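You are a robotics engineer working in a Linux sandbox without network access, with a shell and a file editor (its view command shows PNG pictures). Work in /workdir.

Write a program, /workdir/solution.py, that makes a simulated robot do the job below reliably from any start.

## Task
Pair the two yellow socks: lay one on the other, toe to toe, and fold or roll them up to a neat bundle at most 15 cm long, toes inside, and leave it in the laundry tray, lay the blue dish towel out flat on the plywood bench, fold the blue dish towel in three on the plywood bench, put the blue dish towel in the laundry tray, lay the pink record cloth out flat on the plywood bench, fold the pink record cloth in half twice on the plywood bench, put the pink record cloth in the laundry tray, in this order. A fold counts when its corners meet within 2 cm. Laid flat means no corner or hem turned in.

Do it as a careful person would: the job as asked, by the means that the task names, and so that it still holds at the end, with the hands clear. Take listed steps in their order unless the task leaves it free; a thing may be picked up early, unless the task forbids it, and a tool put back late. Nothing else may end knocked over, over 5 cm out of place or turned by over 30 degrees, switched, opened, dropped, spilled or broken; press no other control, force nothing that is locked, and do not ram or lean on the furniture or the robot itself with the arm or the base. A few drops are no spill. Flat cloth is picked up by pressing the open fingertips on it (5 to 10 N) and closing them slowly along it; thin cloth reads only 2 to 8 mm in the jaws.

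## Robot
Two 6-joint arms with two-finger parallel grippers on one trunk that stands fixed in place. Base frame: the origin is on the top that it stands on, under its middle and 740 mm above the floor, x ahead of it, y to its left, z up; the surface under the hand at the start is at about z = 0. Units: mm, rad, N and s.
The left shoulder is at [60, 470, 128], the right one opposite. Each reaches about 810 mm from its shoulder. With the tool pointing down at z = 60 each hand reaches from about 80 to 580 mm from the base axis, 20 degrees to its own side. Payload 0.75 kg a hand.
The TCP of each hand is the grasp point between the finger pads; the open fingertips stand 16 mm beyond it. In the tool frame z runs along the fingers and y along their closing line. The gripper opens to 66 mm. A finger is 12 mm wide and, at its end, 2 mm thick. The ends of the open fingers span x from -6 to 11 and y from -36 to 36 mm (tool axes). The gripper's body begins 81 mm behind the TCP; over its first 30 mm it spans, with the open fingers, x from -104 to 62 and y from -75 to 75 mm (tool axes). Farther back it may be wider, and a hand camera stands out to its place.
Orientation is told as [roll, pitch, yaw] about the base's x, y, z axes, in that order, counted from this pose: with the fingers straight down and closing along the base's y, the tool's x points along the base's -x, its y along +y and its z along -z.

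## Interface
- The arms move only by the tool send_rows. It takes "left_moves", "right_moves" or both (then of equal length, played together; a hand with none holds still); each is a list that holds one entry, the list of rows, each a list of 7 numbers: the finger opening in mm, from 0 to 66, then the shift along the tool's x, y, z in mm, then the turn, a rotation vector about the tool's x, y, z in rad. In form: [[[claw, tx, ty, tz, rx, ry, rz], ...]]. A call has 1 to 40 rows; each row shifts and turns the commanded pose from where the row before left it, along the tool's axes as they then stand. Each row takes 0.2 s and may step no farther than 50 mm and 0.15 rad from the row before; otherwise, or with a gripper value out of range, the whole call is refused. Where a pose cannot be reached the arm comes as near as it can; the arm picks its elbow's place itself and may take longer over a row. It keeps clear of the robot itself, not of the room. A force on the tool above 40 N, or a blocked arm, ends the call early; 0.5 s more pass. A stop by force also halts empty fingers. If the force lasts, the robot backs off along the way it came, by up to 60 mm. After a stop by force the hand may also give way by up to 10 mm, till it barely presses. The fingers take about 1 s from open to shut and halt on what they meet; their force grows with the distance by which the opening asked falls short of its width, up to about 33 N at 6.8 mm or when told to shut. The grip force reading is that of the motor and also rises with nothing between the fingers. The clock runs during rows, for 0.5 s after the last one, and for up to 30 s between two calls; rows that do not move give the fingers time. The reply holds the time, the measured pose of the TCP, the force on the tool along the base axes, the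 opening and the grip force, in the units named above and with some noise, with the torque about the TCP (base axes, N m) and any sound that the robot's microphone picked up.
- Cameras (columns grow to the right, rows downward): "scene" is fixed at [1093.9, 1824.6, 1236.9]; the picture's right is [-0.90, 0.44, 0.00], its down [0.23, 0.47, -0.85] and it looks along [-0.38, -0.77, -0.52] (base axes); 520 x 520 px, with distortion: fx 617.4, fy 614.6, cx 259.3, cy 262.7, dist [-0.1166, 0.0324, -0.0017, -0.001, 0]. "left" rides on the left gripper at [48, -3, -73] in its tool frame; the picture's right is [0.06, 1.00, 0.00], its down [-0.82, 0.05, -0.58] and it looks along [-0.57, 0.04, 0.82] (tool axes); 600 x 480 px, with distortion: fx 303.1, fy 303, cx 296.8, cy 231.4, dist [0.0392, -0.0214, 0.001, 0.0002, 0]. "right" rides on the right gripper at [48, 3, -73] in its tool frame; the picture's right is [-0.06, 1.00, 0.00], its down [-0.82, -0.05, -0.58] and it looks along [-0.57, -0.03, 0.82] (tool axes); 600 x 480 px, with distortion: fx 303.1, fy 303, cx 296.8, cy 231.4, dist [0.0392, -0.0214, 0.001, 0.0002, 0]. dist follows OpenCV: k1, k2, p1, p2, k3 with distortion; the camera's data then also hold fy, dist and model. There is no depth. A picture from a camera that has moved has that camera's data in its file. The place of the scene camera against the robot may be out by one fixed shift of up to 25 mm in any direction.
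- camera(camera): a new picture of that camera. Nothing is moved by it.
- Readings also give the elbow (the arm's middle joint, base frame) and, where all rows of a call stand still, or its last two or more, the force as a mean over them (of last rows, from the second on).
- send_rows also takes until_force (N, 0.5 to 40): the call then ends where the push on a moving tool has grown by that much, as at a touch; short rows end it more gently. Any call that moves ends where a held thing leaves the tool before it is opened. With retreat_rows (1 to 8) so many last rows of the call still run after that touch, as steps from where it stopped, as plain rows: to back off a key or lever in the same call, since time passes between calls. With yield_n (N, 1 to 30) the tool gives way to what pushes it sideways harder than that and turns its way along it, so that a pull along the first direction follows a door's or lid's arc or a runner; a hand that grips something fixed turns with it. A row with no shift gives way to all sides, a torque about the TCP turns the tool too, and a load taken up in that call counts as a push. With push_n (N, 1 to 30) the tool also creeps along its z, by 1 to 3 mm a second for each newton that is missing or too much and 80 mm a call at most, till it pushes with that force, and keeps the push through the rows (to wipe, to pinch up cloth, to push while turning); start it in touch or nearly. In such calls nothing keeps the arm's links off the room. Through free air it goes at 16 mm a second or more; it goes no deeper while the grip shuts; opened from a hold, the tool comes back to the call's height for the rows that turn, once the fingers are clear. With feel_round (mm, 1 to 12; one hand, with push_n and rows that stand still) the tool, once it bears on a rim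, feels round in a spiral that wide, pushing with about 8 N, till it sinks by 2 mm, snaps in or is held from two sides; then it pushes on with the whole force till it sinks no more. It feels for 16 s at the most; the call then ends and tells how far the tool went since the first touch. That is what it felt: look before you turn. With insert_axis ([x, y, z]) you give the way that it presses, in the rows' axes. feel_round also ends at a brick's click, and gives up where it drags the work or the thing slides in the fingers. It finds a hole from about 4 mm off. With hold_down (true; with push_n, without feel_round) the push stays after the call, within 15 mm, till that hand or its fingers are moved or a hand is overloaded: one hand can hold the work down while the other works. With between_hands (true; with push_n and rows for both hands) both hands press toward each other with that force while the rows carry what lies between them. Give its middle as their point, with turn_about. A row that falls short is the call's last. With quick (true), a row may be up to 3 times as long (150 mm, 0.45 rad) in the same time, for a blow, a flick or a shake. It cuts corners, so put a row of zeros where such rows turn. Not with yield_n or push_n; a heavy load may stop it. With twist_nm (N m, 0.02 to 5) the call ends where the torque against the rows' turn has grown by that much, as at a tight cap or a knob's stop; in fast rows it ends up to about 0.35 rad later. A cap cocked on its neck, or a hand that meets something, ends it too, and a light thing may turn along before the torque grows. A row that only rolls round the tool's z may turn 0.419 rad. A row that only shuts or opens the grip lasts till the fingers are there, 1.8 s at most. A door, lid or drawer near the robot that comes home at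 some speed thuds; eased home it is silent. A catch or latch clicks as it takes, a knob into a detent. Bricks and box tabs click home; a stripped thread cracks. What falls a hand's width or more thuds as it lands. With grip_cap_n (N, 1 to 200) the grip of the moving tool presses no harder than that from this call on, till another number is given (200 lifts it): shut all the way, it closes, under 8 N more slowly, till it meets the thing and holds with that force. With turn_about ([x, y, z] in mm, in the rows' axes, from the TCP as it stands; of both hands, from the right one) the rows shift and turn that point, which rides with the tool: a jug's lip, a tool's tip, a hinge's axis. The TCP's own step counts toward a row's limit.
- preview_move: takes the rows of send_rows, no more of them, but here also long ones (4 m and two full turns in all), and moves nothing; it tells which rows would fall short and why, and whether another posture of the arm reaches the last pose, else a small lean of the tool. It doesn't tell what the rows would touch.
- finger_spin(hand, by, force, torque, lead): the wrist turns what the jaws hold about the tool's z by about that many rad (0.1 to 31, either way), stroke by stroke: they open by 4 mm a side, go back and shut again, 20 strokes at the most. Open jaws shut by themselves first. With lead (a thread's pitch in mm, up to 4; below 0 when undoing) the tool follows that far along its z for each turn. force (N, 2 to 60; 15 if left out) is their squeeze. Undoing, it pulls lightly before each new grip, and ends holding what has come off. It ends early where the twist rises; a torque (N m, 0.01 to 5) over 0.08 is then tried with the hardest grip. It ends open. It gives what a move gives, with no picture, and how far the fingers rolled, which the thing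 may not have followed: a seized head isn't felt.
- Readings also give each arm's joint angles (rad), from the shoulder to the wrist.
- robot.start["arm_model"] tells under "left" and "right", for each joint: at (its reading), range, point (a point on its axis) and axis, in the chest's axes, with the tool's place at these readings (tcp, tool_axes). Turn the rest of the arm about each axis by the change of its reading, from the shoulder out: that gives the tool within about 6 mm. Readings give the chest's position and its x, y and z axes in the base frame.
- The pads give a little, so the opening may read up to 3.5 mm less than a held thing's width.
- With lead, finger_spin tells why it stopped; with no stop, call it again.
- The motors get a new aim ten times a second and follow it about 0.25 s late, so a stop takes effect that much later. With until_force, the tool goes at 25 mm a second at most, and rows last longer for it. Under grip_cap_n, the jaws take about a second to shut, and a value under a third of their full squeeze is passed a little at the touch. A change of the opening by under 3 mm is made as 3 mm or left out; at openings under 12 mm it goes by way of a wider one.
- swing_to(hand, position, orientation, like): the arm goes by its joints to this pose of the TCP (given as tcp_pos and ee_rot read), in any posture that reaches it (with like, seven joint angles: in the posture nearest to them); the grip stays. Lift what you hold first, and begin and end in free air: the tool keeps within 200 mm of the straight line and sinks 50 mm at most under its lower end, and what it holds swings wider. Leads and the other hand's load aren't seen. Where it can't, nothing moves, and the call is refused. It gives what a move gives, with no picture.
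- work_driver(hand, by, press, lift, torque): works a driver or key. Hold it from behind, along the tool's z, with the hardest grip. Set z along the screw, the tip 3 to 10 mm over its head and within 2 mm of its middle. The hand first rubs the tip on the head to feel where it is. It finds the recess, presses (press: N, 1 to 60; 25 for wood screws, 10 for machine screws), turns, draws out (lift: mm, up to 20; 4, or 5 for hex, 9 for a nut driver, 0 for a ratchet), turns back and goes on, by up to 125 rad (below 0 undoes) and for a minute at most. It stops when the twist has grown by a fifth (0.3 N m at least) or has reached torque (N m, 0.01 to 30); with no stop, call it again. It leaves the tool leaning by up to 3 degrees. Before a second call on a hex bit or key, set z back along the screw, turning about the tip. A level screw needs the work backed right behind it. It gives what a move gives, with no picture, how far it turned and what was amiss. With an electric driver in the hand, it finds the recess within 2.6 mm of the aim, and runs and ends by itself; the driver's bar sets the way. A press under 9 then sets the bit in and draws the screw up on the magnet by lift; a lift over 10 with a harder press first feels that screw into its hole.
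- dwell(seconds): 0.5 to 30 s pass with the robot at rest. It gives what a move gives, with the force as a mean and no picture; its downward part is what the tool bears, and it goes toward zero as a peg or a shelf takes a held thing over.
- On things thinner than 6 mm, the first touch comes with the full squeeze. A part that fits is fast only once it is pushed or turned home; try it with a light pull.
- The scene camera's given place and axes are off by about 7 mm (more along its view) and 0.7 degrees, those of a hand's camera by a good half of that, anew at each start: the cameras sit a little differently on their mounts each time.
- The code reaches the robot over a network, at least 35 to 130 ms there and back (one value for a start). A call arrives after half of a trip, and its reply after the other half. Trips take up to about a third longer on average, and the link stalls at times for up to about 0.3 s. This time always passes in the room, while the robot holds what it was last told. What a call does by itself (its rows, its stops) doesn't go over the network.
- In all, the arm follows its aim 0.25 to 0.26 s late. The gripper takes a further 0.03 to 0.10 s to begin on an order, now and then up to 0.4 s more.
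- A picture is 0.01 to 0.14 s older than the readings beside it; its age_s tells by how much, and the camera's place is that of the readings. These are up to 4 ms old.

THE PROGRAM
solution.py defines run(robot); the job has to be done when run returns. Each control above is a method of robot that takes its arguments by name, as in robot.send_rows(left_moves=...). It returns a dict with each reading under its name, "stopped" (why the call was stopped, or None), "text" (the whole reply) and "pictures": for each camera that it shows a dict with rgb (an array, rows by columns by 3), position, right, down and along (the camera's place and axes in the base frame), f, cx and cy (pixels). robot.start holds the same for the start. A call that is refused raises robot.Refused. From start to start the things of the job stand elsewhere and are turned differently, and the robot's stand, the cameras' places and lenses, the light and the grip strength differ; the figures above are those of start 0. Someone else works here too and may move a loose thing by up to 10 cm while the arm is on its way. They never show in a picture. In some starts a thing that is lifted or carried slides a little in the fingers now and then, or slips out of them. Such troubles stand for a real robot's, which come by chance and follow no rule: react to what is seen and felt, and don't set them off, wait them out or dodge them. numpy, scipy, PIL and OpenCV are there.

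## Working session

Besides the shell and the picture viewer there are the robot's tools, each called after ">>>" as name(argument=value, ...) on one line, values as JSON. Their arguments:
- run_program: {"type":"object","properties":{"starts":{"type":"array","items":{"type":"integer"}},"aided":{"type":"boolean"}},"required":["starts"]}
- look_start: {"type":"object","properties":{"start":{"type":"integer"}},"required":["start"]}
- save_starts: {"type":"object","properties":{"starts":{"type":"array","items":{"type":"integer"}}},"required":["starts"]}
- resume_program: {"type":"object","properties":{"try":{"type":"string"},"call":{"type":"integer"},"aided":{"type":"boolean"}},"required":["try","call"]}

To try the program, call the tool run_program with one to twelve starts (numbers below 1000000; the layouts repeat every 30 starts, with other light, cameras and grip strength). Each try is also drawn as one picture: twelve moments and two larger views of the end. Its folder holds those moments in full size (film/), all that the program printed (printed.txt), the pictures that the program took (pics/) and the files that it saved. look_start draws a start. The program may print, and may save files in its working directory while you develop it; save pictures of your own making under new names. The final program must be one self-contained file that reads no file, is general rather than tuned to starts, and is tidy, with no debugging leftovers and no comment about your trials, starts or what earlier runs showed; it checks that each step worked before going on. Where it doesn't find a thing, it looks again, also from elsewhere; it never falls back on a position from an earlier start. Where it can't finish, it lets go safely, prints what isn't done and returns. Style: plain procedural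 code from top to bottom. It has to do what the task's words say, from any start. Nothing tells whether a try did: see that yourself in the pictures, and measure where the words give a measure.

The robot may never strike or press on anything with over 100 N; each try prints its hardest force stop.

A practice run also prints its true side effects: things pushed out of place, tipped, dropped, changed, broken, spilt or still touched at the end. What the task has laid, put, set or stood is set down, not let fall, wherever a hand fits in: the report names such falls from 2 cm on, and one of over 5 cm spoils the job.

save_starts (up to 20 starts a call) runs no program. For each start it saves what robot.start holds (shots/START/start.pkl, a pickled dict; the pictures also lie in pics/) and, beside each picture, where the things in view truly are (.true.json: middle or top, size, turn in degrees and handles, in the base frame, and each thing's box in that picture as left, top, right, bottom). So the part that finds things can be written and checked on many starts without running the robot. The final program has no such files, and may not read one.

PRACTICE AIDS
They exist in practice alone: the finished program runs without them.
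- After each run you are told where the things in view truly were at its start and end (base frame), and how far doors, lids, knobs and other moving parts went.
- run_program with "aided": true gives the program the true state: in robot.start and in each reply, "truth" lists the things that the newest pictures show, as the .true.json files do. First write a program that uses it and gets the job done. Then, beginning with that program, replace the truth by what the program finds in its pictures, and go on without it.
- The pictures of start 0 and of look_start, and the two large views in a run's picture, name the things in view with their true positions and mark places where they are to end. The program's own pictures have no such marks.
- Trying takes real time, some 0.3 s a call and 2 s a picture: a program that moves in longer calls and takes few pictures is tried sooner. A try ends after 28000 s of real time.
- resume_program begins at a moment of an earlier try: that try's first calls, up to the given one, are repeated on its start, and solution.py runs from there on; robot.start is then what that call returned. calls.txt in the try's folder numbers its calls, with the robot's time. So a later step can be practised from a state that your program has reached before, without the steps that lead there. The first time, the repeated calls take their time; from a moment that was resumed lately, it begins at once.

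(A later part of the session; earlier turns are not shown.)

```bash
cd /workdir/dev; sed -n 105,240p c_hand.py; cat f_sock.py g_run.py
```

```text
        pics = survey()
    raise GiveUp('the laundry tray is not to be seen')


# ---------------------------------------------------------------- where and how to stand on a cloth

# A grip is the place where one fingertip stands on the cloth, and the way from the cloth's edge to that place.
DEPTH, INSET, PIN, RIM_GAP = 35.0, 16.0, 26.0, 24.0


def stance(hand, xy, yaw, lean=(0, 0), facing=0.0):
    """A pose on the bench, in reach, with the closing line level and as nearly square to `yaw` as can be.

    Of the two ways round it takes the one nearer to `facing`, and of `lean` the part that keeps the line level.
    """
    out = bearing(hand, xy)
    xy = S['shoulder'][hand][:2] + np.clip(distance(hand, xy), 150, REACH) * heading(out)
    spare = (18 + 18 * max(np.sin(out - yaw), 0)) * heading(out)
    for share in np.linspace(1, 0, 11):
        ahead = out + share * wrap(2 * (yaw - out)) / 2
        way, behind = heading(ahead), out + wrap(ahead + np.pi - out)
        turn = behind if np.cos(ahead - facing) < 0 and abs(behind - out) < 2.6 else ahead
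        found = within_reach(hand, pose(xy + spare, 0, turn, way * (way @ lean)), way, 1 - 0.25 * share - way @ lean)
        if found is not None:
            break
    else:
        found = pose(xy + spare, 0, out)
    return raised(shifted(found, -spare), TRAY_FLOOR * (beyond_rim(xy, S['tray']) < 0))


def lean_for(gap):
    """How far two hands lean toward each other, so that their bodies stay clear at this distance."""
    return float(np.clip(0.18 + (215 - gap) / 190, 0.18, 0.7))


def stances(grips, turns=None):
    """The poses for grips, such that the hands can go on to turn by so much."""
    poses = {}
    for hand, (at, inward) in grips.items():
        span = grips.get(other(hand), grips[hand])[0] - at
        facing = (bearing(hand, at) - SIDE[hand] - turns[hand]) / 2 if turns else S['aim'][hand][3]
        poses[hand] = stance(hand, at, angle_of(inward) + np.pi / 2, lean_for(norm(span)) * unit(span), facing)
    return poses


def wrist_gap(grips, turn):
    """How far the two wrists stay apart while they look at these grips."""
    left, right = (backed(p, 300) for p in stances(grips, dict.fromkeys(HANDS, turn)).values())
    return norm((left - right)[:2])


def clears_rim(grip, opening=OPEN):
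    gaps = beyond_rim(grip[0] - np.outer([0, opening], grip[1]), S['tray'])
    return gaps.min() > RIM_GAP or gaps.max() < -RIM_GAP


def off_rim(grip, opening=OPEN):
    """The grip, moved deeper into the cloth where a finger would meet the tray's rim; None if that is no help."""
    deeper = [(grip[0] + more * grip[1], grip[1]) for more in range(0, 50, 4)]
    return next((g for g in deeper if clears_rim(g, opening)), None)


def effort(hand, grip):
    """How awkward a grip is for a hand: nought in easy reach, infinite out of reach."""
    at, inward = grip
    if distance(hand, at) > REACH or not clears_rim(grip, 56):
        return np.inf
    p = stance(hand, at, angle_of(inward) + np.pi / 2)
    cramped = max(0, 220 - distance(hand, at)) / 30 + max(0, 150 - at[0]) / 15
    return norm(p[4:]) + 5 * abs(heading(p[3]) @ inward) + cramped


def handier(grip):
    return min(HANDS, key=lambda h: (effort(h, grip) + distance(h, grip[0]) / 1000, distance(h, grip[0])))


def moved_to(hand, xy, z, turn=0.0):
    """A hand's present pose, moved to a place and turned as far as its wrist allows."""
    out = bearing(hand, xy)
    return pose(xy, z, out + np.clip(S['aim'][hand][3] + turn - out, -2.7, 2.7))


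# ---------------------------------------------------------------- pinching and stroking

# A try at a pinch: how much the closing line is tilted, how much farther in it is set, and how hard it is pressed.
TRIES = [(0.0, 0, 7), (0.04, 6, 10), (-0.035, 10, 10)]


def holds(hand):
    return S['grip'][hand] == 0 and S['last'][hand + '_opening'] > 0.4


def press(targets, above, force=7):
    """Sets the fingertips down on their places with a light force; returns False if they met something higher."""
    move({**{h: raised(p, above + S['floor'][h]) for h, p in targets.items()}, 'speed': 300})
    aims = {h: shifted(p, (p - where(h))[:2] - 3 * heading(bearing(h, p))) for h, p in targets.items()}
    depth = {h: S['floor'][h] + targets[h][2] - 2.5 - force / 2 for h in targets}
    for attempt in range(6):
        move({**{h: raised(aims[h], depth[h]) for h in targets}, 'speed': 100}, {'rows': 1})
        light = [h for h in targets if S['last'][h + '_contact_force'][2] < force]
        if not light:
            break
        for h in light:
            depth[h] -= 4
    heights = {h: where(h)[2] - p[2] for h, p in targets.items()}
    if max(heights.values()) > 27:
        log('RES high', heights)  #DEV
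        return False
    S['floor'].update({h: float(np.clip(z, -10, 8)) for h, z in heights.items()})
    return True


def levelled(hand, p):
    """A pose, tilted along its closing line by what the hand has been found to need for both fingertips to touch."""
    return tilted(p, S['roll'][hand] * across(heading(p[3])))


def jaw(pin, way, opening, pile):
    """The pose with one fingertip on a pile of this height at `pin`, and the other on the bench behind it."""
    opening = max(opening, 1.7 * pile, 11 * (pile > 0))
    tilt = np.arcsin(pile / (opening + 1e-9))
    return raised(tilted(shifted(pin, -opening / 2 * np.cos(tilt) * way), tilt * way), pin[2] + pile / 2)


def sweep_up(pins, ways, opening, top, pile, force):
    """Sets one finger of each hand on its pin and sweeps the cloth up against it with the other, along `ways`."""
    starts = {h: jaw(p, ways[h], opening, pile) for h, p in pins.items()}
    above = {h: raised(p, top + 60) for h, p in starts.items()}
    if not (move({**above, 'grip': dict.fromkeys(pins, opening), 'speed': FAST}) and press(starts, top + 16, force)):
        return False
    info = {h: f"err={(where(h) - starts[h])[:2].round(0)} z={where(h)[2]:.0f} F={S['last'][h + '_contact_force'][2]}" for h in pins}  #DEV
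    legs = [{**{h: S['aim'][h] - starts[h] + jaw(p, ways[h], width, pile) for h, p in pins.items()},
             'grip': dict.fromkeys(pins, width)} for width in np.linspace(opening, 0, 7 + int(pile / 3))[1:]]
    lifted = {h: raised(jaw(shifted(p, 15 * ways[h]), ways[h], 0, pile), p[2] + S['floor'][h] + pile + 30) for h, p in pins.items()}
    lift = {**lifted, 'speed': 70}, {'rows': 1}
    if not move(*legs, {'rows': 2}, *lift):


# ---------------------------------------------------------------- the socks

SOCK_DEPTH, PAIR_DEPTH, SOCK_HEIGHT = 40.0, 46.0, 5.0
NEAR_LANE, FAR_LANE = 175.0, 390.0


def find_socks(pics):
    """The socks, told apart even where they just touch; one patch only where they overlap."""
    found = find('yellow', pics, SOCK_HEIGHT, 2)
    if sum(s['area'] for s in found) < 30000 and len(found) == 1:
        found = find('yellow', survey(), SOCK_HEIGHT, 2)
    whole = found[0]
    room = ndimage.distance_transform_edt(whole['mask']) * CELL
    for waist in range(6, 34, 3) if len(found) == 1 and whole['area'] > 33000 else ():
        labels, count = ndimage.label(room > waist)
        cores = 1 + np.argsort(-np.bincount(labels.ravel())[1:])[:2]
        if count > 1 and (labels == cores[1]).sum() > 30:
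            first, second = (ndimage.distance_transform_edt(labels != k) for k in cores)
            return [{**whole, **shape_of(whole['mask'] & part, whole['known'])} for part in (first <= second, first > second)]
    return found


def ends_of(shape):
    """By hand, the end of a long thing on its side and the way from there into the thing; None for a heap."""
    line, body = shape['line'], GRID[shape['mask']]
    tips = [shape['centre']]
    for turn in range(3):
        tips.append(line[np.linalg.norm(line - tips[-1], axis=1).argmax()])
    if norm(tips[-1] - tips[-2]) < 260:
        return None
    ends = []
    for tip in sorted(tips[-2:], key=lambda p: -p[1]):
        near = body[np.linalg.norm(body - tip, axis=1) < 140]
        inward = unit(near.mean(0) - tip)
        for turn in range(3):
            along = near @ inward - (near @ inward).min()
            first, second = (near[np.abs(along - depth) < 18].mean(0) for depth in (36, 80))
            inward = unit(second - first)
        ends.append((first - (first @ inward - (near @ inward).min()) * inward, inward))
    return dict(zip(HANDS, ends))


def deep_in(end, depth):
    return end[0] + depth * end[1], end[1]


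def bend_of(shape):
    """The middle of a flat sock at its heel, and the way in which the heel juts out."""
    ends = ends_of(shape)
    normal = across(unit(ends['left'][0] - ends['right'][0]))
    off = (shape['line'] - ends['left'][0]) @ normal
    heel = np.abs(off).argmax()
    bulge = normal * np.sign(off[heel])
    return shape['line'][off * np.sign(off[heel]) > abs(off[heel]) - 6].mean(0) - 40 * bulge, bulge


def lies_across(sock):
    """Whether a sock lies stretched out from left to right."""
    ends = ends_of(sock)
    return bool(ends) and ends['left'][0][1] - ends['right'][0][1] > 265 and 18000 < sock['area'] < 34000


def is_flat(sock, slack=0.0):
    """Whether a sock lies stretched out from left to right, with no twist in it."""
    if not lies_across(sock) or sock['area'] < 23500 - 500 * slack:
        return False
    room = ndimage.distance_transform_edt(sock['mask']) * CELL
    labels = ndimage.label(room > 25 - slack)[0]
    cores = [set(labels[np.linalg.norm(GRID - deep_in(end, 55)[0], axis=-1) < 25]) - {0} for end in ends_of(sock).values()]
    return bool(cores[0] & cores[1])


def ribbing(pic, end):
    """How clearly a picture shows lengthwise ribs, about 8 mm apart, near the end of a sock."""
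    steps = np.arange(-32, 32) * 0.8
    along, over = np.meshgrid(*[np.fft.fftfreq(64, 0.8)] * 2, indexing='ij')
    ribs = (np.abs(np.hypot(along, over) - 0.125) < 0.03) & (np.abs(along) < 0.7 * np.abs(over))
    peaks = []
    for depth in (18, 32):
        flat = end[0] + (depth + steps[:, None, None]) * end[1] + steps[None, :, None] * across(end[1])
        u, v = project(pic, np.dstack([flat, np.full((64, 64), SOCK_HEIGHT)]))
        rgb = cv2.remap(pic['rgb'].astype(np.float32), u, v, cv2.INTER_LINEAR) + 2
        grey = np.log(rgb[..., :2].sum(-1))
        inside = ndimage.binary_erosion(likeness(cv2.GaussianBlur(rgb, (0, 0), 2), pic['hand'], 'yellow') > 0, iterations=3)
        fine = np.clip(grey - cv2.GaussianBlur(grey, (0, 0), 3), -0.05, 0.05) * inside
        peaks.append(np.abs(np.fft.fft2(fine * np.outer(np.hanning(64), np.hanning(64))))[ribs].max())
    return max(peaks)


def toe_hand(sock):
    """The hand on whose side the toe lies: the other end shows the ribs of the cuff."""
    ends = ends_of(sock)
    views = stances({h: deep_in(end, 25) for h, end in ends.items()}, dict.fromkeys(HANDS, 0.0))
    ribs = {pic['hand']: ribbing(pic, ends[pic['hand']]) for pic in look({h: backed(p, 150) for h, p in views.items()})}
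    t = min(D['truth']['yellow sock'], key=lambda t: norm(xy(t['centre']) - sock['centre']))  #DEV
    log('RES ribs', {h: round(float(v), 1) for h, v in ribs.items()}, 'true toe', min(HANDS, key=lambda h: norm(ends[h][0] - xy(t['own_corners'][0]))))  #DEV
    return min(ribs, key=ribs.get)


def cuff_of(sock):
    """The end of a sock that shows the ribs of the cuff, however it lies; None if none does."""
    if ends_of(sock):
        return ends_of(sock)[other(toe_hand(sock))]
    pic, line = look_at(sock['centre'])[0], sock['line']
    ends = np.array([(line[i], across(unit(line[(i + 8) % len(line)] - line[i - 8]))) for i in range(0, len(line), 5)])
    ribs = ndimage.uniform_filter1d([ribbing(pic, end) for end in ends], 5, mode='wrap')
    at, inward = ndimage.uniform_filter1d(ends, 5, axis=0, mode='wrap')[ribs.argmax()]
    log('RES cuff', at, inward, ribs.max().round(1), np.median(ribs).round(1))  #DEV
    return (at, unit(inward)) if ribs.max() > 8.5 else None


def move_sock(sock, goals, bulge, z):
    """Lifts a sock by both ends and lays them on the goals, turning it over if its heel should jut the other way."""
    ends = ends_of(sock)
    over = np.pi * np.sign(bulge[0]) * (bend_of(sock)[1] @ bulge < 0)
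    turns = {h: wrap(angle_of(goals[h][1]) - angle_of(ends[h][1])) - SIDE[h] * over for h in HANDS}
    grips = {h: off_rim(deep_in(ends[h], SOCK_DEPTH), 58) for h in HANDS}
    if None in grips.values():
        trail_sock(sock, FAR_LANE, 'left')
        return False
    if not take(sock, grips, turns, 58, top=15):
        return False
    depths = {h: norm(grips[h][0] - ends[h][0]) for h in HANDS}
    places = {h: moved_to(h, deep_in(goals[h], depths[h])[0], z, turns[h]) for h in HANDS}

    def stage(off, height):
        return {h: raised(shifted(p, off * bulge), z + height) for h, p in places.items()}
    legs = [{**stage(off, height), 'speed': 150} for off, height in ((85, 100), (50, 55), (8, 16))]
    if not set_down(hoist(stage(100, 140)) + [{'rows': 2}] + legs, places, 34):
        return False
    stroke({h: deep_in(goals[h], depths[h] + 15) for h in HANDS}, z)
    return True


def trail_sock(sock, lane, side, shun=None):
    """Draws a sock out along a lane toward a hand's side: by its cuff, or by a tip away from the places to shun."""
    cuff = cuff_of(sock) if shun is None else None
    grip = cuff and off_rim(deep_in(cuff, SOCK_DEPTH))
    if not grip or min(effort(h, grip) for h in HANDS) == np.inf:
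        grip = best_tip(sock, HANDS, shun or ())[1]
    hand = 'left' if effort('left', grip) < 2 else handier(grip)
    goal = vec(lane, SIDE[side] * (min(215, tray_edge() - 40) if hand == side else 145))
    trail(sock, hand, grip, goal, vec(0, 385 * SIDE[side]), 315)
    return goal


def gap_between(a, b):
    """How far each cell of the second patch lies from the first."""
    return ndimage.distance_transform_edt(~a['mask'])[b['mask']] * CELL


def stack_socks(pics):
    """Lays one sock flat in the middle of the bench and the other on it, toe to toe; returns the pair and its toe side."""
    toe, last, slack = None, vec(0, 0), 0.0
    for attempt in range(24):
        socks = sorted(find_socks(pics), key=lambda s: (is_flat(s, slack) and s['centre'][0] > NEAR_LANE + 60, s['centre'][0]))
        base, second = socks[-1], socks[0]
        shun = [last] if attempt % 4 == 3 else None
        note(f"socks {[(int(s['area']), is_flat(s, slack), s['centre'].round(0).tolist()) for s in socks]} toe {toe}", 'sock')  #DEV
        if len(socks) == 1:
            lane = FAR_LANE if base['line'][:, 0].min() < NEAR_LANE + 30 else NEAR_LANE
            toe, last = None, trail_sock(base, lane, 'left', [last])
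        elif not is_flat(base, slack):
            toe, last, slack = None, trail_sock(base, FAR_LANE, 'left', shun), slack + 2
        else:
            toe = toe or toe_hand(base)
            ends, (bend, bulge) = ends_of(base), bend_of(base)
            middle = (ends['left'][0] + ends['right'][0]) / 2
            turn = wrap(np.pi / 2 - angle_of(ends['left'][0] - ends['right'][0]))
            goal = vec(FAR_LANE - 40 * np.sign(bulge[0]), min(40 * SIDE[toe], tray_edge() - 225))
            if norm(goal - middle) + 100 * abs(turn) > (60 if gap_between(base, second).min() > 30 else 25):
                goals = {h: (goal + turned(at - middle, turn), turned(inward, turn)) for h, (at, inward) in ends.items()}
                toe = toe if move_sock(base, goals, turned(bulge, turn), 8) else None
            elif not lies_across(second) or toe_hand(second) != toe:
                last = trail_sock(second, NEAR_LANE, other(toe), shun)
            elif move_sock(second, ends, bulge, 12):
                pair = find('yellow', overview(), 8.0)[0]
                note(f"paired {pair['area']} {base['area']} {(gap_between(base, pair) > 22).sum() * 4}", 'sock')  #DEV
                if lies_on(pair, base):
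                    return pair, toe
                toe = None
        pics = overview(60)
    raise GiveUp('the socks do not lie on each other')


def lies_on(pair, base):
    """Whether two socks together cover little more than the lower one did."""
    return ends_of(pair) is not None and (gap_between(base, pair) > 22).sum() * CELL ** 2 < 600


def fold_socks(pair, toe):
    """Folds the feet onto the legs and the cuffs over the feet; returns the bundle, or what came of it."""
    for attempt in range(4):
        ends = ends_of(pair)
        if not ends:
            break
        grip, cuff = deep_in(ends[toe], PAIR_DEPTH), ends[other(toe)][0]
        leg = unit(cuff - bend_of(pair)[0])
        turn = wrap(angle_of(leg) - angle_of(grip[1]))
        if take(pair, {toe: grip}, {toe: turn}, 64, 15, 4.0):
            flip({toe: moved_to(toe, cuff - (PAIR_DEPTH + 40) * leg, 20, turn)}, 40)
        pair = find('yellow', overview(), 14.0)[0]
        note(f"foot folded {size_of(pair)}", 'sock')  #DEV
    for attempt in range(4):
        width, length = size_of(pair)
        if not (width < 125 and 175 < length < 255):
            break
        grip, behind = end_grip(pair, -leg, PAIR_DEPTH)
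        hand = other(toe)
        if take(pair, {hand: grip}, {hand: 0.0}, 64, 25, 4.0):
            goal = grip[0] + (behind - PAIR_DEPTH + 18) * grip[1]
            if flip({hand: moved_to(hand, goal, 28)}, 40):
                stroke({hand: (goal - 18 * grip[1], -grip[1])}, 30)
        pair = find('yellow', overview(), 22.0)[0]
        note(f"bundle {size_of(pair)}", 'sock')  #DEV
    return pair


def is_bundle(shape):
    width, length = size_of(shape)
    return width < 122 and length < 140 and np.linalg.norm(shape['line'][:, None] - shape['line'], axis=-1).max() < 152


def pair_socks(pics):
    """Makes a bundle of the socks and puts it in the tray; begins anew where a step comes out badly."""
    for attempt in range(TUNE['tries']):
        pair, toe = stack_socks(pics)
        bundle = fold_socks(pair, toe)
        if is_bundle(bundle):
            bundle = put_in_tray(bundle, 85, 90, 1, 15.0, 50)
            note(f"in tray {size_of(bundle)} {beyond_rim(bundle['line'], S['tray']).max():.0f}", 'sock')  #DEV
            if is_bundle(bundle) and lies_in_tray(bundle):
                return
        pics = survey()
    raise GiveUp('the socks do not stay in a bundle')


# ---------------------------------------------------------------- the job

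def run(robot):
    to_do = ['the socks, paired, in the tray', 'the dish towel, folded, in the tray', 'the record cloth, folded, in the tray']
    begin(robot)
    try:
        pics = survey()
        calibrate(pics)
        learn_bench(pics)
        find_tray(pics)
        heap = find(TOWEL['colour'], pics, 12.0)[0]['centre']
        park(RECORD_CLOTH, pics)
        pair_socks(overview(60))
        to_do.pop(0)
        for cloth, place in ((TOWEL, heap), (RECORD_CLOTH, PARKING)):
            fold_away(cloth, look_at(place))
            to_do.pop(0)
    except (GiveUp, robot.Refused) as reason:
        print('Stopped: %s. Not done: %s.' % (reason, '; '.join(to_do)))
        put_down(HANDS)
    move({h: raised(S['aim'][h], 260) for h in HANDS}, {h: rest(h) for h in HANDS})
```

```bash
cd /workdir/dev; cat x16.py x17.py x_common.py z_dev.py build.py; cat ed.py tl.py fv.py
```

```text
TURN = dict(L=0.0, N=-np.pi / 2, F=np.pi / 2, S=np.pi)
def close_up(shape):
    at = box_of(shape, vec(1, 0))[0, 1]; way = vec(0.707, -0.707)
    look({'left': pose(at - 25 * way, 60, -np.pi / 4)}); look({'left': pose(at - 45 * way, 50, -np.pi / 4, 0.7 * way)}); note('closeup', 'pink')
def trials(shape, order):
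    now = 0.0
    for n, v in enumerate(order):
        turn = wrap(TURN[v] - now + 0.01) - 0.01; now = TURN[v]; real = n == len(order) - 1
        if n or turn:
            slide(shape['centre'], turned(axis_of(shape, vec(0, 1)), -turn / 2), (vec(310, 45 if real else -40), turn / 2))
            shape = find('pink', overview(0), 7.0)[0]
        judge(f'size before {v}', shape)
        if real:
            shape = put_in_tray(shape, *RECORD_CLOTH['place'], 1, 4.5, 42)
        else:
            grip, behind = end_grip(shape, vec(0, -1), 42); turn = wrap(-np.pi / 2 - angle_of(grip[1])); way = vec(0, 1)
            if take(shape, {'left': grip}, {'left': turn}, 62, 20, 4.5):
                peek('scooped', ['left']); note('scooped', 'pink')
                goal = grip[0] + 175 * way; place = leaning_back('left', moved_to('left', goal, 14, turn), way)
                set_down([{'left': pose(goal - d * way, z, place[3], place[4:]), 'speed': 150} for d, z in ((125, 70), (75, 70), (15, 32))], {'left': place}, 44)
            shape = find('pink', overview(100), 7.0)[0]
        judge(f"size after {v} {size_of(shape).round()} {shape['area'] / size_of(shape).prod():.2f}", shape)
        if size_of(shape)[1] > 175: break
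    return shape
def pack_job(k, shape):
    TUNE['back'] = -40
    for attempt in range(3):
        shape = fold_in_half(square_up(flatten(RECORD_CLOTH, shape)[0]))
        if has_size(shape, ((120, 245), (150, 290))):
            shape = fold_over(shape); judge('size pack', shape)
            if size_of(shape)[1] < 160:
                close_up(shape); shape = trials(shape, ('LNF', 'NLF', 'FLN', 'LFN', 'NFL', 'FNL')[k % 6]); log('RES done p', S['last']['time_s']); return
def main(robot):
    s, pics = setup(robot); D['cap'] = 500
    layouts = (3, 6, 8, 10, 11, 14, 16, 19, 20, 21, 22, 23); k = layouts.index(s) if s in layouts else 0; log('RES', s)
    clear_socks()
    dump('right', xy(truth('blue')['centre']), vec(300, 30)); overview(); dump('left', xy(truth('blue')['centre']), in_tray(-85, 30))
    pack_job(k, find('pink', look_at(xy(truth('pink')['centre'])), 8.0)[0])
def main(robot):
    key, pics = restore(robot); D['cap'] = S['last']['time_s'] + 150; TUNE['back'] = -40
    t = xy(truth('blue')['centre'])
    if t[1] < -150: dump('right', t, vec(590, -90))
    shape = fold_over(find('pink', overview(), 6.0)[0]); judge('size pack', shape)
    close_up(shape); trials(shape, 'NL')

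import traceback
TUNE = dict(back=45, tries=2, more=1)
RNG = np.random.default_rng(int(time.time() * 1000) % 100000)
def probe(tag, grips, top):
    if top or not grips or not D['truth']: return
    snap(list(grips)[0]); allc = np.array([c for n, v in D['truth'].items() if 'cloth' in n or 'towel' in n for t in v for c in t['own_corners']])
    out = []
    for h, (at, inward) in grips.items():
        d = allc[:, :2] - at; near = np.argsort(np.linalg.norm(d + 50 * inward, axis=1))[:2]
        out.append(h[0] + ' ' + ' '.join(f"({-d[k] @ inward:.0f},{d[k] @ across(inward):.0f},{allc[k, 2]:.0f})" for k in near if norm(d[k] + 50 * inward) < 70))
    log('RES probe', tag, *out)
def run(robot):
    try: main(robot)
    except Exception: log(traceback.format_exc()); log('RES crashed', traceback.format_exc().split('\n')[-2]); print('crashed, see log')
    log('RES end wall', time.strftime('%H:%M:%S'))
def setup(robot):
    begin(robot); keep_truth(robot.start)
    pics = survey(); calibrate(pics); learn_bench(pics); keep('survey', pics); find_tray(pics)
    return int(np.argmin([norm(vec(*c) - xy(truth('laundry')['centre'])) for c in REF])), pics
def corners(name): return np.array(truth(name)['own_corners'])
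def xy(t): return vec(*t[:2])
def state(h): return f"{S['last'][h+'_opening']}/{S['last'][h+'_gripper_force']}"
def note(tag, name):
    log('RES', tag, 'view', len(D['pics']), 't', S['last']['time_s'], *[f"{np.array(t['own_corners']).astype(int).tolist()} open {t['lies_open']} top {t['top_z']} size {t.get('size')}" for n, v in D['truth'].items() if name in n for t in v])
def judge(tag, shape):
    box = box_of(shape, vec(1, 0)); c = box.reshape(4, 2)
    off = [(xy(p) - min(c, key=lambda q: norm(q - xy(p)))).round(0).astype(int).tolist() for p in corners(shape['colour'])]
    note(f"{tag} sides {np.array(sides_of(box)).round(0).tolist()} off {off}", shape['colour'])
def dump(h, p, goal, z=50):
    T = stance(h, p, bearing(h, p)); travel({h: raised(T, 110)}); sweep_up({h: T}, {h: vec(0, 0)}, 60, 40, 0, 7)
    carry({h: pose(p, 260, S['aim'][h][3]), 'speed': 400}, {h: pose(goal, 300, 0), 'speed': 400}, {h: pose(goal, z, 0), 'speed': 300}); let_go([h], 60)
def clear_socks():
    for t in list(D['truth']['yellow sock']):
        p = (xy(t['neck']) + xy(t['own_corners'][1])) / 2 if t['lies_open'] > 0.9 else xy(t['centre']); dump('left', p, in_tray(85, 90))
def restore(robot):
    import base64
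    key = min(STATE, key=lambda k: norm(STATE[k][1] - vec(*robot.start['left_tcp_pos'], *robot.start['right_tcp_pos'])) + abs(STATE[k][2] - robot.start['time_s']))
    old, D['truth'], D['n0'], pics = pickle.loads(base64.b64decode(STATE[key][0])); log('RES restored', key, 'wall', time.strftime('%H:%M:%S'))
    for p in pics: p['rgb'] = cv2.imdecode(p['rgb'], 1)
    S.clear(); S.update(old); S.update(robot=robot, last=robot.start)
    f = np.full((480, 600), 255, np.uint8)
    for o in FINGER_OUTLINES: cv2.fillPoly(f, [np.array(o)], 0)
    S['free'] = dict(left=f, right=f); return key, pics
def peek(tag, hands=HANDS):
    for h in hands:
        D['k'] = D.get('k', 0) + 1
        im = np.ascontiguousarray(snap(h)['rgb'][60:330, 130:460, ::-1])
        cv2.putText(im, f"{tag} {h[0]} {state(h)} z{where(h)[2]:.0f}", (3, 14), 0, 0.5, (0, 0, 255), 1); cv2.imwrite(f"p{D['k']:03d}.png", im)

import time, pickle
np.set_printoptions(precision=2, suppress=True, linewidth=200)
D = dict(n=0, t=time.time(), f=open('log.txt', 'w'), pics=[], truth={})
def log(*a):
    print(*a, file=D['f'], flush=True)
KNOWN=('time_s','left_','right_','chest','left joints','right joints')
def trace_move(hands, sent, n):
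    r = S['last']; D['n'] += 1
    log(f"[{D['n']}] rows={n} t={r['time_s']} real={time.time()-D['t']:.0f} {r['stopped'] or ''}", *[l for l in r['text'].split('\n') if not l.startswith(KNOWN)],
        *[f"| {h[0]} {where(h)[:3].round(0)} {where(h)[3:]} lag{(read_pose(h)[0]-sent[h][0]).round(0)} Fz={r[h+'_contact_force'][2]} op={r[h+'_opening']}/{r[h+'_gripper_force']}" for h in hands])
    keep_truth(r)
    if r['time_s'] > D.get('cap', 1e9): raise SystemError('time cap')
def keep_truth(r):
    for t in r.get('truth') or []:
        D['truth'].setdefault(t['name'], [])
    seen = {}
    for t in r.get('truth') or []: seen.setdefault(t['name'], []).append(t)
    D['truth'].update(seen)
def trace_snap(hand, r):
    D['n'] += 1; keep_truth(r); log(f"[{D['n']}] cam {hand}")
def truth(name, k=0):
    return [v for n, v in D['truth'].items() if name in n][0][k]
def tlog(name):
    for n, v in D['truth'].items():
        if name in n:
            for t in v: log('    TRUE', n, 'c', t['centre'], 'own', t['own_corners'], 'open', t['lies_open'], 'top', t['top_z'])
def keep(tag, pics):
    D['pics'].append(1)
    with open(f"v{len(D['pics']):03d}_{tag}.pkl", 'wb') as f:
        pickle.dump(dict(pics=[dict({k: v for k, v in p.items() if isinstance(k, str)}, rgb=cv2.imencode('.png', p['rgb'])[1]) for p in pics], truth=dict(D['truth']), n=D['n'], n0=D.get('n0', 0),
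                     S={k: v for k, v in S.items() if k not in ('robot', 'last', 'free')}), f)
import sys,pickle,numpy as np,glob,os,json,base64,re,cv2
parts=[a for a in sys.argv[1:] if '=' not in a]
if len(parts)==1: parts='a_arm b_cam d_see c_hand e_cloth f_sock z_dev x_common'.split()+parts
opt=dict(a.split('=',1) for a in sys.argv[1:] if '=' in a)
src=''.join(open(f'/workdir/dev/{p}.py').read() for p in parts)
src+='\nREF='+open('/workdir/dev/ref.json').read()+'\n'
if 'state' in opt:
    st={}
    for key in opt['state'].split(','):
        run,v=key.split(':'); f=sorted(glob.glob(f'/workdir/runs/{run}/v*.pkl'))[int(v)-1 if int(v)>0 else int(v)]
        d=pickle.load(open(f,'rb')); n=d['n']+d.get('n0',0)
        t=[float(l.split()[1]) for l in open(f'/workdir/runs/{run}/calls.txt') if l.split()[0]==str(n)]
        st[key]=(base64.b64encode(pickle.dumps((d['S'],d['truth'],n,[]))),np.r_[d['S']['sent']['left'][0],d['S']['sent']['right'][0]].round().tolist(),t[0]); print(key,'resume at call',n,t)
    src+='STATE='+repr(st)+'\n'
if 'tune' in opt: src+='TUNE.update('+opt['tune']+')\n'
open('/workdir/solution.py','w').write(src)
def sub(f,a,b,n=1):
    s=open(f).read(); assert s.count(a)>=1,(f,a); open(f,'w').write(s.replace(a,b) if n==0 else s.replace(a,b,n))
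def cut(f,a,b,new):
    s=open(f).read(); i=s.index(a); j=s.index(b,i); open(f,'w').write(s[:i]+new+s[j:])
a_,b_,c,d,e,f,g='a_arm.py','b_cam.py','c_hand.py','d_see.py','e_cloth.py','f_sock.py','g_run.py'
"""timeline: tl.py RUN [starts]"""
import re,glob,sys,numpy as np,ast
for d in sorted(glob.glob('/workdir/runs/%s_start*'%sys.argv[1]),key=lambda d:int(d.split('start')[1])):
    if len(sys.argv)>2 and d.split('start')[1] not in sys.argv[2].split(','): continue
    L=[l for l in open(d+'/log.txt') if l.startswith('RES')]; print('\n==',d.split('_')[-1]); fl=[]
    for l in L:
        w=l.split(); m=re.search(r'view (\d+) t (\S+) (\[\[.*?\]\]) open (\S+) top (\S+)',l)
        if w[1]=='flatten':
            fl.append((w[4],m.group(2) if m else '?')); continue
        if w[1] in ('skew','fold','size','over','scooped','laid','done','gaveup','crashed','pulled','lost','overhang','gripped','closeup','bundle','unreachable'):
            if fl: print('  flat t=%s..%s'%(fl[0][1],fl[-1][1]),' '.join(f[0][1:] if f[0][0]=='0' else f[0] for f in fl)); fl=[]
            if not m: print('   ',l[4:90].strip()); continue
            c=np.array(ast.literal_eval(m.group(3))); n=np.linalg.norm; c2=c[:,:2]
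            sp=max(n(a-b) for a in c2 for b in c2)
            head=re.sub(r'array|\.0|\s+(?=\s)','',l[4:].split(' view')[0]).split(' sides')[0]
            if w[1]=='fold': head='fold'
            if w[1]=='laid': continue
            pr=sorted((n(c2[i]-c2[j]),i,j) for i in range(4) for j in range(i))
            if w[1]=='skew' or (w[1]=='fold' and sp>340): info='diag %.0f sides %s z %s'%(pr[-1][0]-pr[-2][0],[int(p[0]) for p in pr[:4]],c[:,2].tolist())
            elif sp<100: info='SPREAD %.0f %s'%(sp,str((c-np.r_[c2.mean(0).round(),0]).astype(int).tolist()).replace(' ',''))
            elif pr[1][0]<70: info='pairs '+' '.join(str((c2[i]-c2[j]).tolist()).replace(' ','') for _,i,j in pr[:2])+' z %s'%c[:,2].tolist()
            else: info=str(c.tolist()).replace(' ','')
            print('   ',head[:48],'| v'+m.group(1),'t'+m.group(2).split('.')[0],info,'top',m.group(5)[:-2])
    if fl: print('  flat t=%s..%s'%(fl[0][1],fl[-1][1]),' '.join(f[0][1:] if f[0][0]=='0' else f[0] for f in fl))
"""fv.py RUN start colour t0 t1 ...: flatten steps with the grips chosen"""
import sys,glob,re,pickle; sys.path.insert(0,'/workdir/dev')
import mos; from off import *
G=mos.G; ims=[]; R=sys.argv[1]
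for a in sys.argv[2:]:
    s,name,t0,t1=a.split(':'); L=[l for l in open(f'/workdir/runs/{R}_start{s}/log.txt') if l.startswith('RES')]
    idx=[i for i,l in enumerate(L) if l.split()[1]=='flatten' and float(t0)<=float(re.search(r' t (\S+)',l).group(1))<=float(t1)]
    for i in idx:
        v=int(re.search(r'view (\d+)',L[i]).group(1)); f=glob.glob(f'/workdir/runs/{R}_start{s}/v{v:03d}*.pkl')[0]
        c=[t for n,w in pickle.load(open(f,"rb"))["truth"].items() if name in n for t in w][0]["centre"]; h=230 if name=='pink' else 290
        box=[max(c[0]-h,-38),max(c[1]-h,-598),c[0]+h,c[1]+h]; m=mos.one(f,name,1,box); o=px(G,box[:2]); txt=L[i].split()[4]; pin=0
        for l in L[i+1:]:
            w=l.split()
            if w[1] in('flatten','skew','fold'): break
            nums=[np.array([float(x) for x in q.split(',')]) for q in re.findall(r'array\(\[([^\]]*)\]\)',l)]
            if w[1]=='hold' and nums:
                txt+=' h'+w[2]
                for k in (0,2): cv2.line(m,tuple((px(G,nums[k])-o).tolist()),tuple((px(G,nums[k]-52*nums[k+1])-o).tolist()),(0,0,255),2)
            if w[1]=='trail': txt+=' tr'+w[2][0]; cv2.line(m,tuple((px(G,nums[0])-o).tolist()),tuple((px(G,nums[0]-58*nums[1])-o).tolist()),(0,0,0),2)
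            if w[1]=='lay': txt+=' %s%s'%(w[2][0],w[3])
            if w[1]=='lost': txt+=' lost'
            if w[1]=='pinch': pin+=1
        cv2.putText(m,txt+' p%d'%pin,(3,m.shape[0]-6),0,0.5,(0,0,0),1); ims.append(m)
tile(ims,1900//max(i.shape[1] for i in ims))
```

```bash
cd /workdir/runs; for d in 039_start*; do echo "== $d"; grep -n -i -B1 "force on\|above 40\|blocked" $d/log.txt | cut -c1-260 | head -8; done
```

```text
== 039_start183
== 039_start186
256-[204] rows=3 t=276.1 real=1012  | l [310.   5.   3.] [ 0.    0.01 -0.06] lag[3. 2. 4.] Fz=12.6 op=63.0/1.2
257:[205] rows=14 t=277.6 real=1021 stopped in row 5 (left hand): the force on the tool passed its limit at 40 N (the readings are from after the stop); the commanded pose is now the measured one stops so far: 1, the hardest at 40 N stopped in row 5 (left hand
--
290-[232] rows=2 t=308.4 real=1172  stops so far: 1, the hardest at 40 N | l [303.  29.   3.] [-0.01  0.01 -0.07] lag[ 3.  1. 10.] Fz=10.7 op=62.8/2.4
291:[233] rows=15 t=310.4 real=1187 stopped in row 7 (left hand): the force on the tool passed its limit at 40 N (the readings are from after the stop); the commanded pose is now the measured one stops so far: 2, the hardest at 40 N stopped in row 7 (left hand
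== 039_start188
102-[84] rows=1 t=127.0 real=622  | l [273. 124. 294.] [-1.6   0.   -0.23] lag[ 3. -4. -6.] Fz=3.8 op=2.1/32.6 | r [271. -84. 297.] [ 1.54 -0.    0.24] lag[ 1.  3. -3.] Fz=5.5 op=2.6/10.1
103:[85] rows=2 t=128.5 real=630 stopped in row 1 (right hand): the force on the tool changed by as much as was asked; the commanded pose now lies on the row's line, as far along as the tool got stopped in row 1 (right hand): the force on the tool changed by a
--
133-[106] rows=1 t=158.6 real=736  | l [273. 125. 297.] [-1.6  -0.   -0.24] lag[ 3. -2. -3.] Fz=4.6 op=1.8/29.7 | r [275. -85. 292.] [1.52 0.   0.24] lag[ 5.  2. -8.] Fz=4.8 op=2.1/32.7
134:[107] rows=2 t=160.5 real=745 stopped in row 2 (left hand): the force on the tool changed by as much as was asked; the commanded pose now lies on the row's line, as far along as the tool got stopped in row 2 (left hand): the force on the tool changed by as
--
424-[330] rows=4 t=472.8 real=1862  | l [265. 103.   3.] [ 0.5   0.04 -0.07] lag[11.  1.  6.] Fz=15.9 op=62.1/2.0
425:[331] rows=15 t=474.1 real=1867 stopped in row 4 (left hand): the force on the tool passed its limit at 40 N (the readings are from after the stop); the commanded pose is now the measured one stops so far: 1, the hardest at 40 N stopped in row 4 (left hand
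== 039_start190
== 039_start191
110-[92] rows=1 t=130.1 real=575  | l [271.  92. 293.] [-1.6  -0.01 -0.55] lag[ 1. -5. -7.] Fz=3.9 op=2.0/9.3 | r [272. -53. 292.] [1.55 0.01 0.56] lag[ 1.  4. -8.] Fz=3.5 op=11.2/33.1
111:[93] rows=2 t=132.2 real=581 stopped in row 1 (right hand): the force on the tool changed by as much as was asked; the commanded pose now lies on the row's line, as far along as the tool got stopped in row 1 (right hand): the force on the tool changed by a
--
312-[258] rows=2 t=350.9 real=1221  | l [287.  21.   2.] [ 0.25  0.03 -0.08] lag[ 5. -3. 10.] Fz=12.9 op=64.4/1.0
313:[259] rows=15 t=352.8 real=1231 stopped in row 7 (left hand): the force on the tool passed its limit at 40 N (the readings are from after the stop); the commanded pose is now the measured one stops so far: 1, the hardest at 40 N stopped in row 7 (left hand
== 039_start194
170-[134] rows=1 t=189.6 real=762  | l [266.  43. 280.] [-1.56 -0.02 -0.14] lag[ -3.  -9. -19.] Fz=6.5 op=3.0/23.8 | r [ 269. -248.  298.] [1.59 0.   0.18] lag[-1.  3. -2.] Fz=2.2 op=1.9/26.4
171:[135] rows=1 t=190.6 real=767 stopped in row 1 (left hand): the force on the tool changed by as much as was asked; the commanded pose now lies on the row's line, as far along as the tool got stopped in row 1 (left hand): the force on the tool changed by as
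--
245-RES pinch 58 7 0.0 {'right': 'err=[3. 0.] z=-0 F=9.9 -> 1.8/33.2 lean=[0. 0.] roll=0.000'}
246:[189] rows=25 t=275.7 real=1038 stopped in row 25 (right hand): the arm was blocked; the commanded pose is now the measured one stops so far: 1 stopped in row 25 (right hand): the arm was blocked; the commanded pose is now the measured one | r [341. -39. 2
== 039_start196
210-[162] rows=1 t=242.8 real=1021  | l [272. 123. 294.] [-1.41  0.   -0.23] lag[ 2. -4. -6.] Fz=3.9 op=2.0/20.0 | r [272. -83. 296.] [ 1.73 -0.    0.25] lag[ 1.  3. -4.] Fz=4.5 op=2.0/5.8
211:[163] rows=2 t=244.3 real=1026 stopped in row 1 (left hand): the force on the tool changed by as much as was asked; the commanded pose now lies on the row's line, as far along as the tool got stopped in row 1 (left hand): the force on the tool changed by a
--
243-[186] rows=1 t=275.2 real=1123  | l [274.  98. 293.] [-1.57  0.   -0.51] lag[ 4. -3. -7.] Fz=2.4 op=2.0/14.0 | r [277. -58. 295.] [ 1.55 -0.    0.51] lag[ 6.  4. -5.] Fz=3.9 op=2.4/6.4
244:[187] rows=2 t=276.6 real=1129 stopped in row 1 (left hand): the force on the tool changed by as much as was asked; the commanded pose now lies on the row's line, as far along as the tool got stopped in row 1 (left hand): the force on the tool changed by a
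== 039_start199
322-[253] rows=2 t=365.9 real=1328  | l [303.  21.   1.] [ 0.1   0.02 -0.07] lag[ 4. -3. 11.] Fz=15.9 op=62.6/1.6
323:[254] rows=15 t=367.7 real=1338 stopped in row 6 (left hand): the force on the tool passed its limit at 40 N (the readings are from after the stop); the commanded pose is now the measured one stops so far: 1, the hardest at 40 N stopped in row 6 (left hand
== 039_start200
269-[215] rows=4 t=289.7 real=1083  | l [313.  17.   2.] [-0.02  0.01 -0.06] lag[5. 1. 4.] Fz=11.2 op=62.2/0.2
270:[216] rows=14 t=291.7 real=1095 stopped in row 7 (left hand): the force on the tool passed its limit at 40 N (the readings are from after the stop); the commanded pose is now the measured one stops so far: 1, the hardest at 40 N stopped in row 7 (left hand
== 039_start201
103-[85] rows=1 t=121.0 real=641  | l [272. 114. 293.] [-1.55 -0.01 -0.34] lag[ 2. -3. -7.] Fz=4.0 op=2.2/8.2 | r [274. -74. 290.] [ 1.58 -0.    0.34] lag[ 4.  4. -9.] Fz=4.7 op=2.9/7.7
104:[86] rows=2 t=123.0 real=650 stopped in row 2 (left hand): the force on the tool changed by as much as was asked; the commanded pose now lies on the row's line, as far along as the tool got stopped in row 2 (left hand): the force on the tool changed by as 
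--
297-[238] rows=4 t=324.0 real=1324  | l [304.  19.  -3.] [-0.02  0.   -0.07] lag[6. 1. 7.] Fz=13.1 op=63.4/2.7
298:[239] rows=15 t=325.4 real=1329 stopped in row 4 (left hand): the force on the tool passed its limit at 40 N (the readings are from after the stop); the commanded pose is now the measured one stops so far: 1, the hardest at 40 N stopped in row 4 (left hand
== 039_start202
157-[122] rows=1 t=179.9 real=786  | l [274. 123. 292.] [ 0.1  -0.   -0.24] lag[ 4. -4. -7.] Fz=4.4 op=1.7/21.8 | r [270. -81. 293.] [1.33 0.   0.24] lag[ 1.  5. -7.] Fz=5.6 op=2.7/22.0
158:[123] rows=2 t=181.8 real=798 stopped in row 2 (left hand): the force on the tool changed by as much as was asked; the commanded pose now lies on the row's line, as far along as the tool got stopped in row 2 (left hand): the force on the tool changed by as
== 039_start203
126-[101] rows=1 t=155.0 real=651  | l [273. 107. 294.] [-1.59  0.   -0.4 ] lag[ 3. -3. -6.] Fz=3.4 op=1.9/18.0 | r [269. -67. 290.] [ 1.55 -0.    0.4 ] lag[ -1.   4. -10.] Fz=4.9 op=2.2/9.6
127:[102] rows=2 t=156.8 real=656 stopped in row 1 (left hand): the force on the tool changed by as much as was asked; the commanded pose now lies on the row's line, as far along as the tool got stopped in row 1 (left hand): the force on the tool changed by as
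--
281-[222] rows=2 t=316.6 real=1121  | l [310.  16.   7.] [ 0.01  0.01 -0.09] lag[ 9. -4.  8.] Fz=10.3 op=62.4/1.3
282:[223] rows=15 t=318.0 real=1127 stopped in row 5 (left hand): the force on the tool passed its limit at 40 N (the readings are from after the stop); the commanded pose is now the measured one stops so far: 1, the hardest at 40 N stopped in row 5 (left hand
--
315-[250] rows=2 t=353.3 real=1267  stops so far: 1, the hardest at 40 N | l [290.  13.   7.] [ 0.19  0.02 -0.1 ] lag[-0. -0. 11.] Fz=12.0 op=61.9/1.6
316:[251] rows=15 t=354.4 real=1271 stopped in row 3 (left hand): the force on the tool passed its limit at 40 N (the readings are from after the stop); the commanded pose is now the measured one stops so far: 2, the hardest at 40 N stopped in row 3 (left hand
```

```bash
cd /workdir/dev; python3 tl.py 039 | grep -E "^==|flat t" | cut -c1-220; python3 fv.py 039 194:pink:0:500
```

```text
== start183
  flat t=84.0..203.2 .30 .45 .50 .65 1.03
  flat t=256.5..383.2 .61 .69 .91 1.01 1.04 1.02
== start186
  flat t=77.1..160.8 .32 .45 .70 1.00
== start188
  flat t=83.3..293.1 .25 .40 .40 .34 .46 .48 .74 .99
== start190
  flat t=81.6..327.8 .27 .35 .22 .27 .44 .47 .87 .95 .98 .98
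== start191
  flat t=85.9..164.4 .30 .38 1.00 1.01
== start194
  flat t=78.1..259.8 .32 .41 .39 .48 .41 .31 .37
  flat t=300.5..484.5 .33 .25 .33 .30 .34 .25 .34
== start196
  flat t=89.8..490.4 .32 .51 .48 .32 .46 .47 .81 .81 .79 .47 .63 .66 .31 .45 .83
== start199
  flat t=80.6..249.7 .27 .33 .64 .72 1.01 1.01 1.01 1.00
== start200
  flat t=76.6..177.1 .28 .45 .86 .86 1.04
== start201
  flat t=81.0..166.9 .24 .43 .85 1.00
== start202
  flat t=84.7..369.2 .25 .41 .50 .46 .34 .35 .52 .92 .93 .86 .98
== start203
  flat t=84.9..200.9 .26 .37 .42 .85 1.01
```

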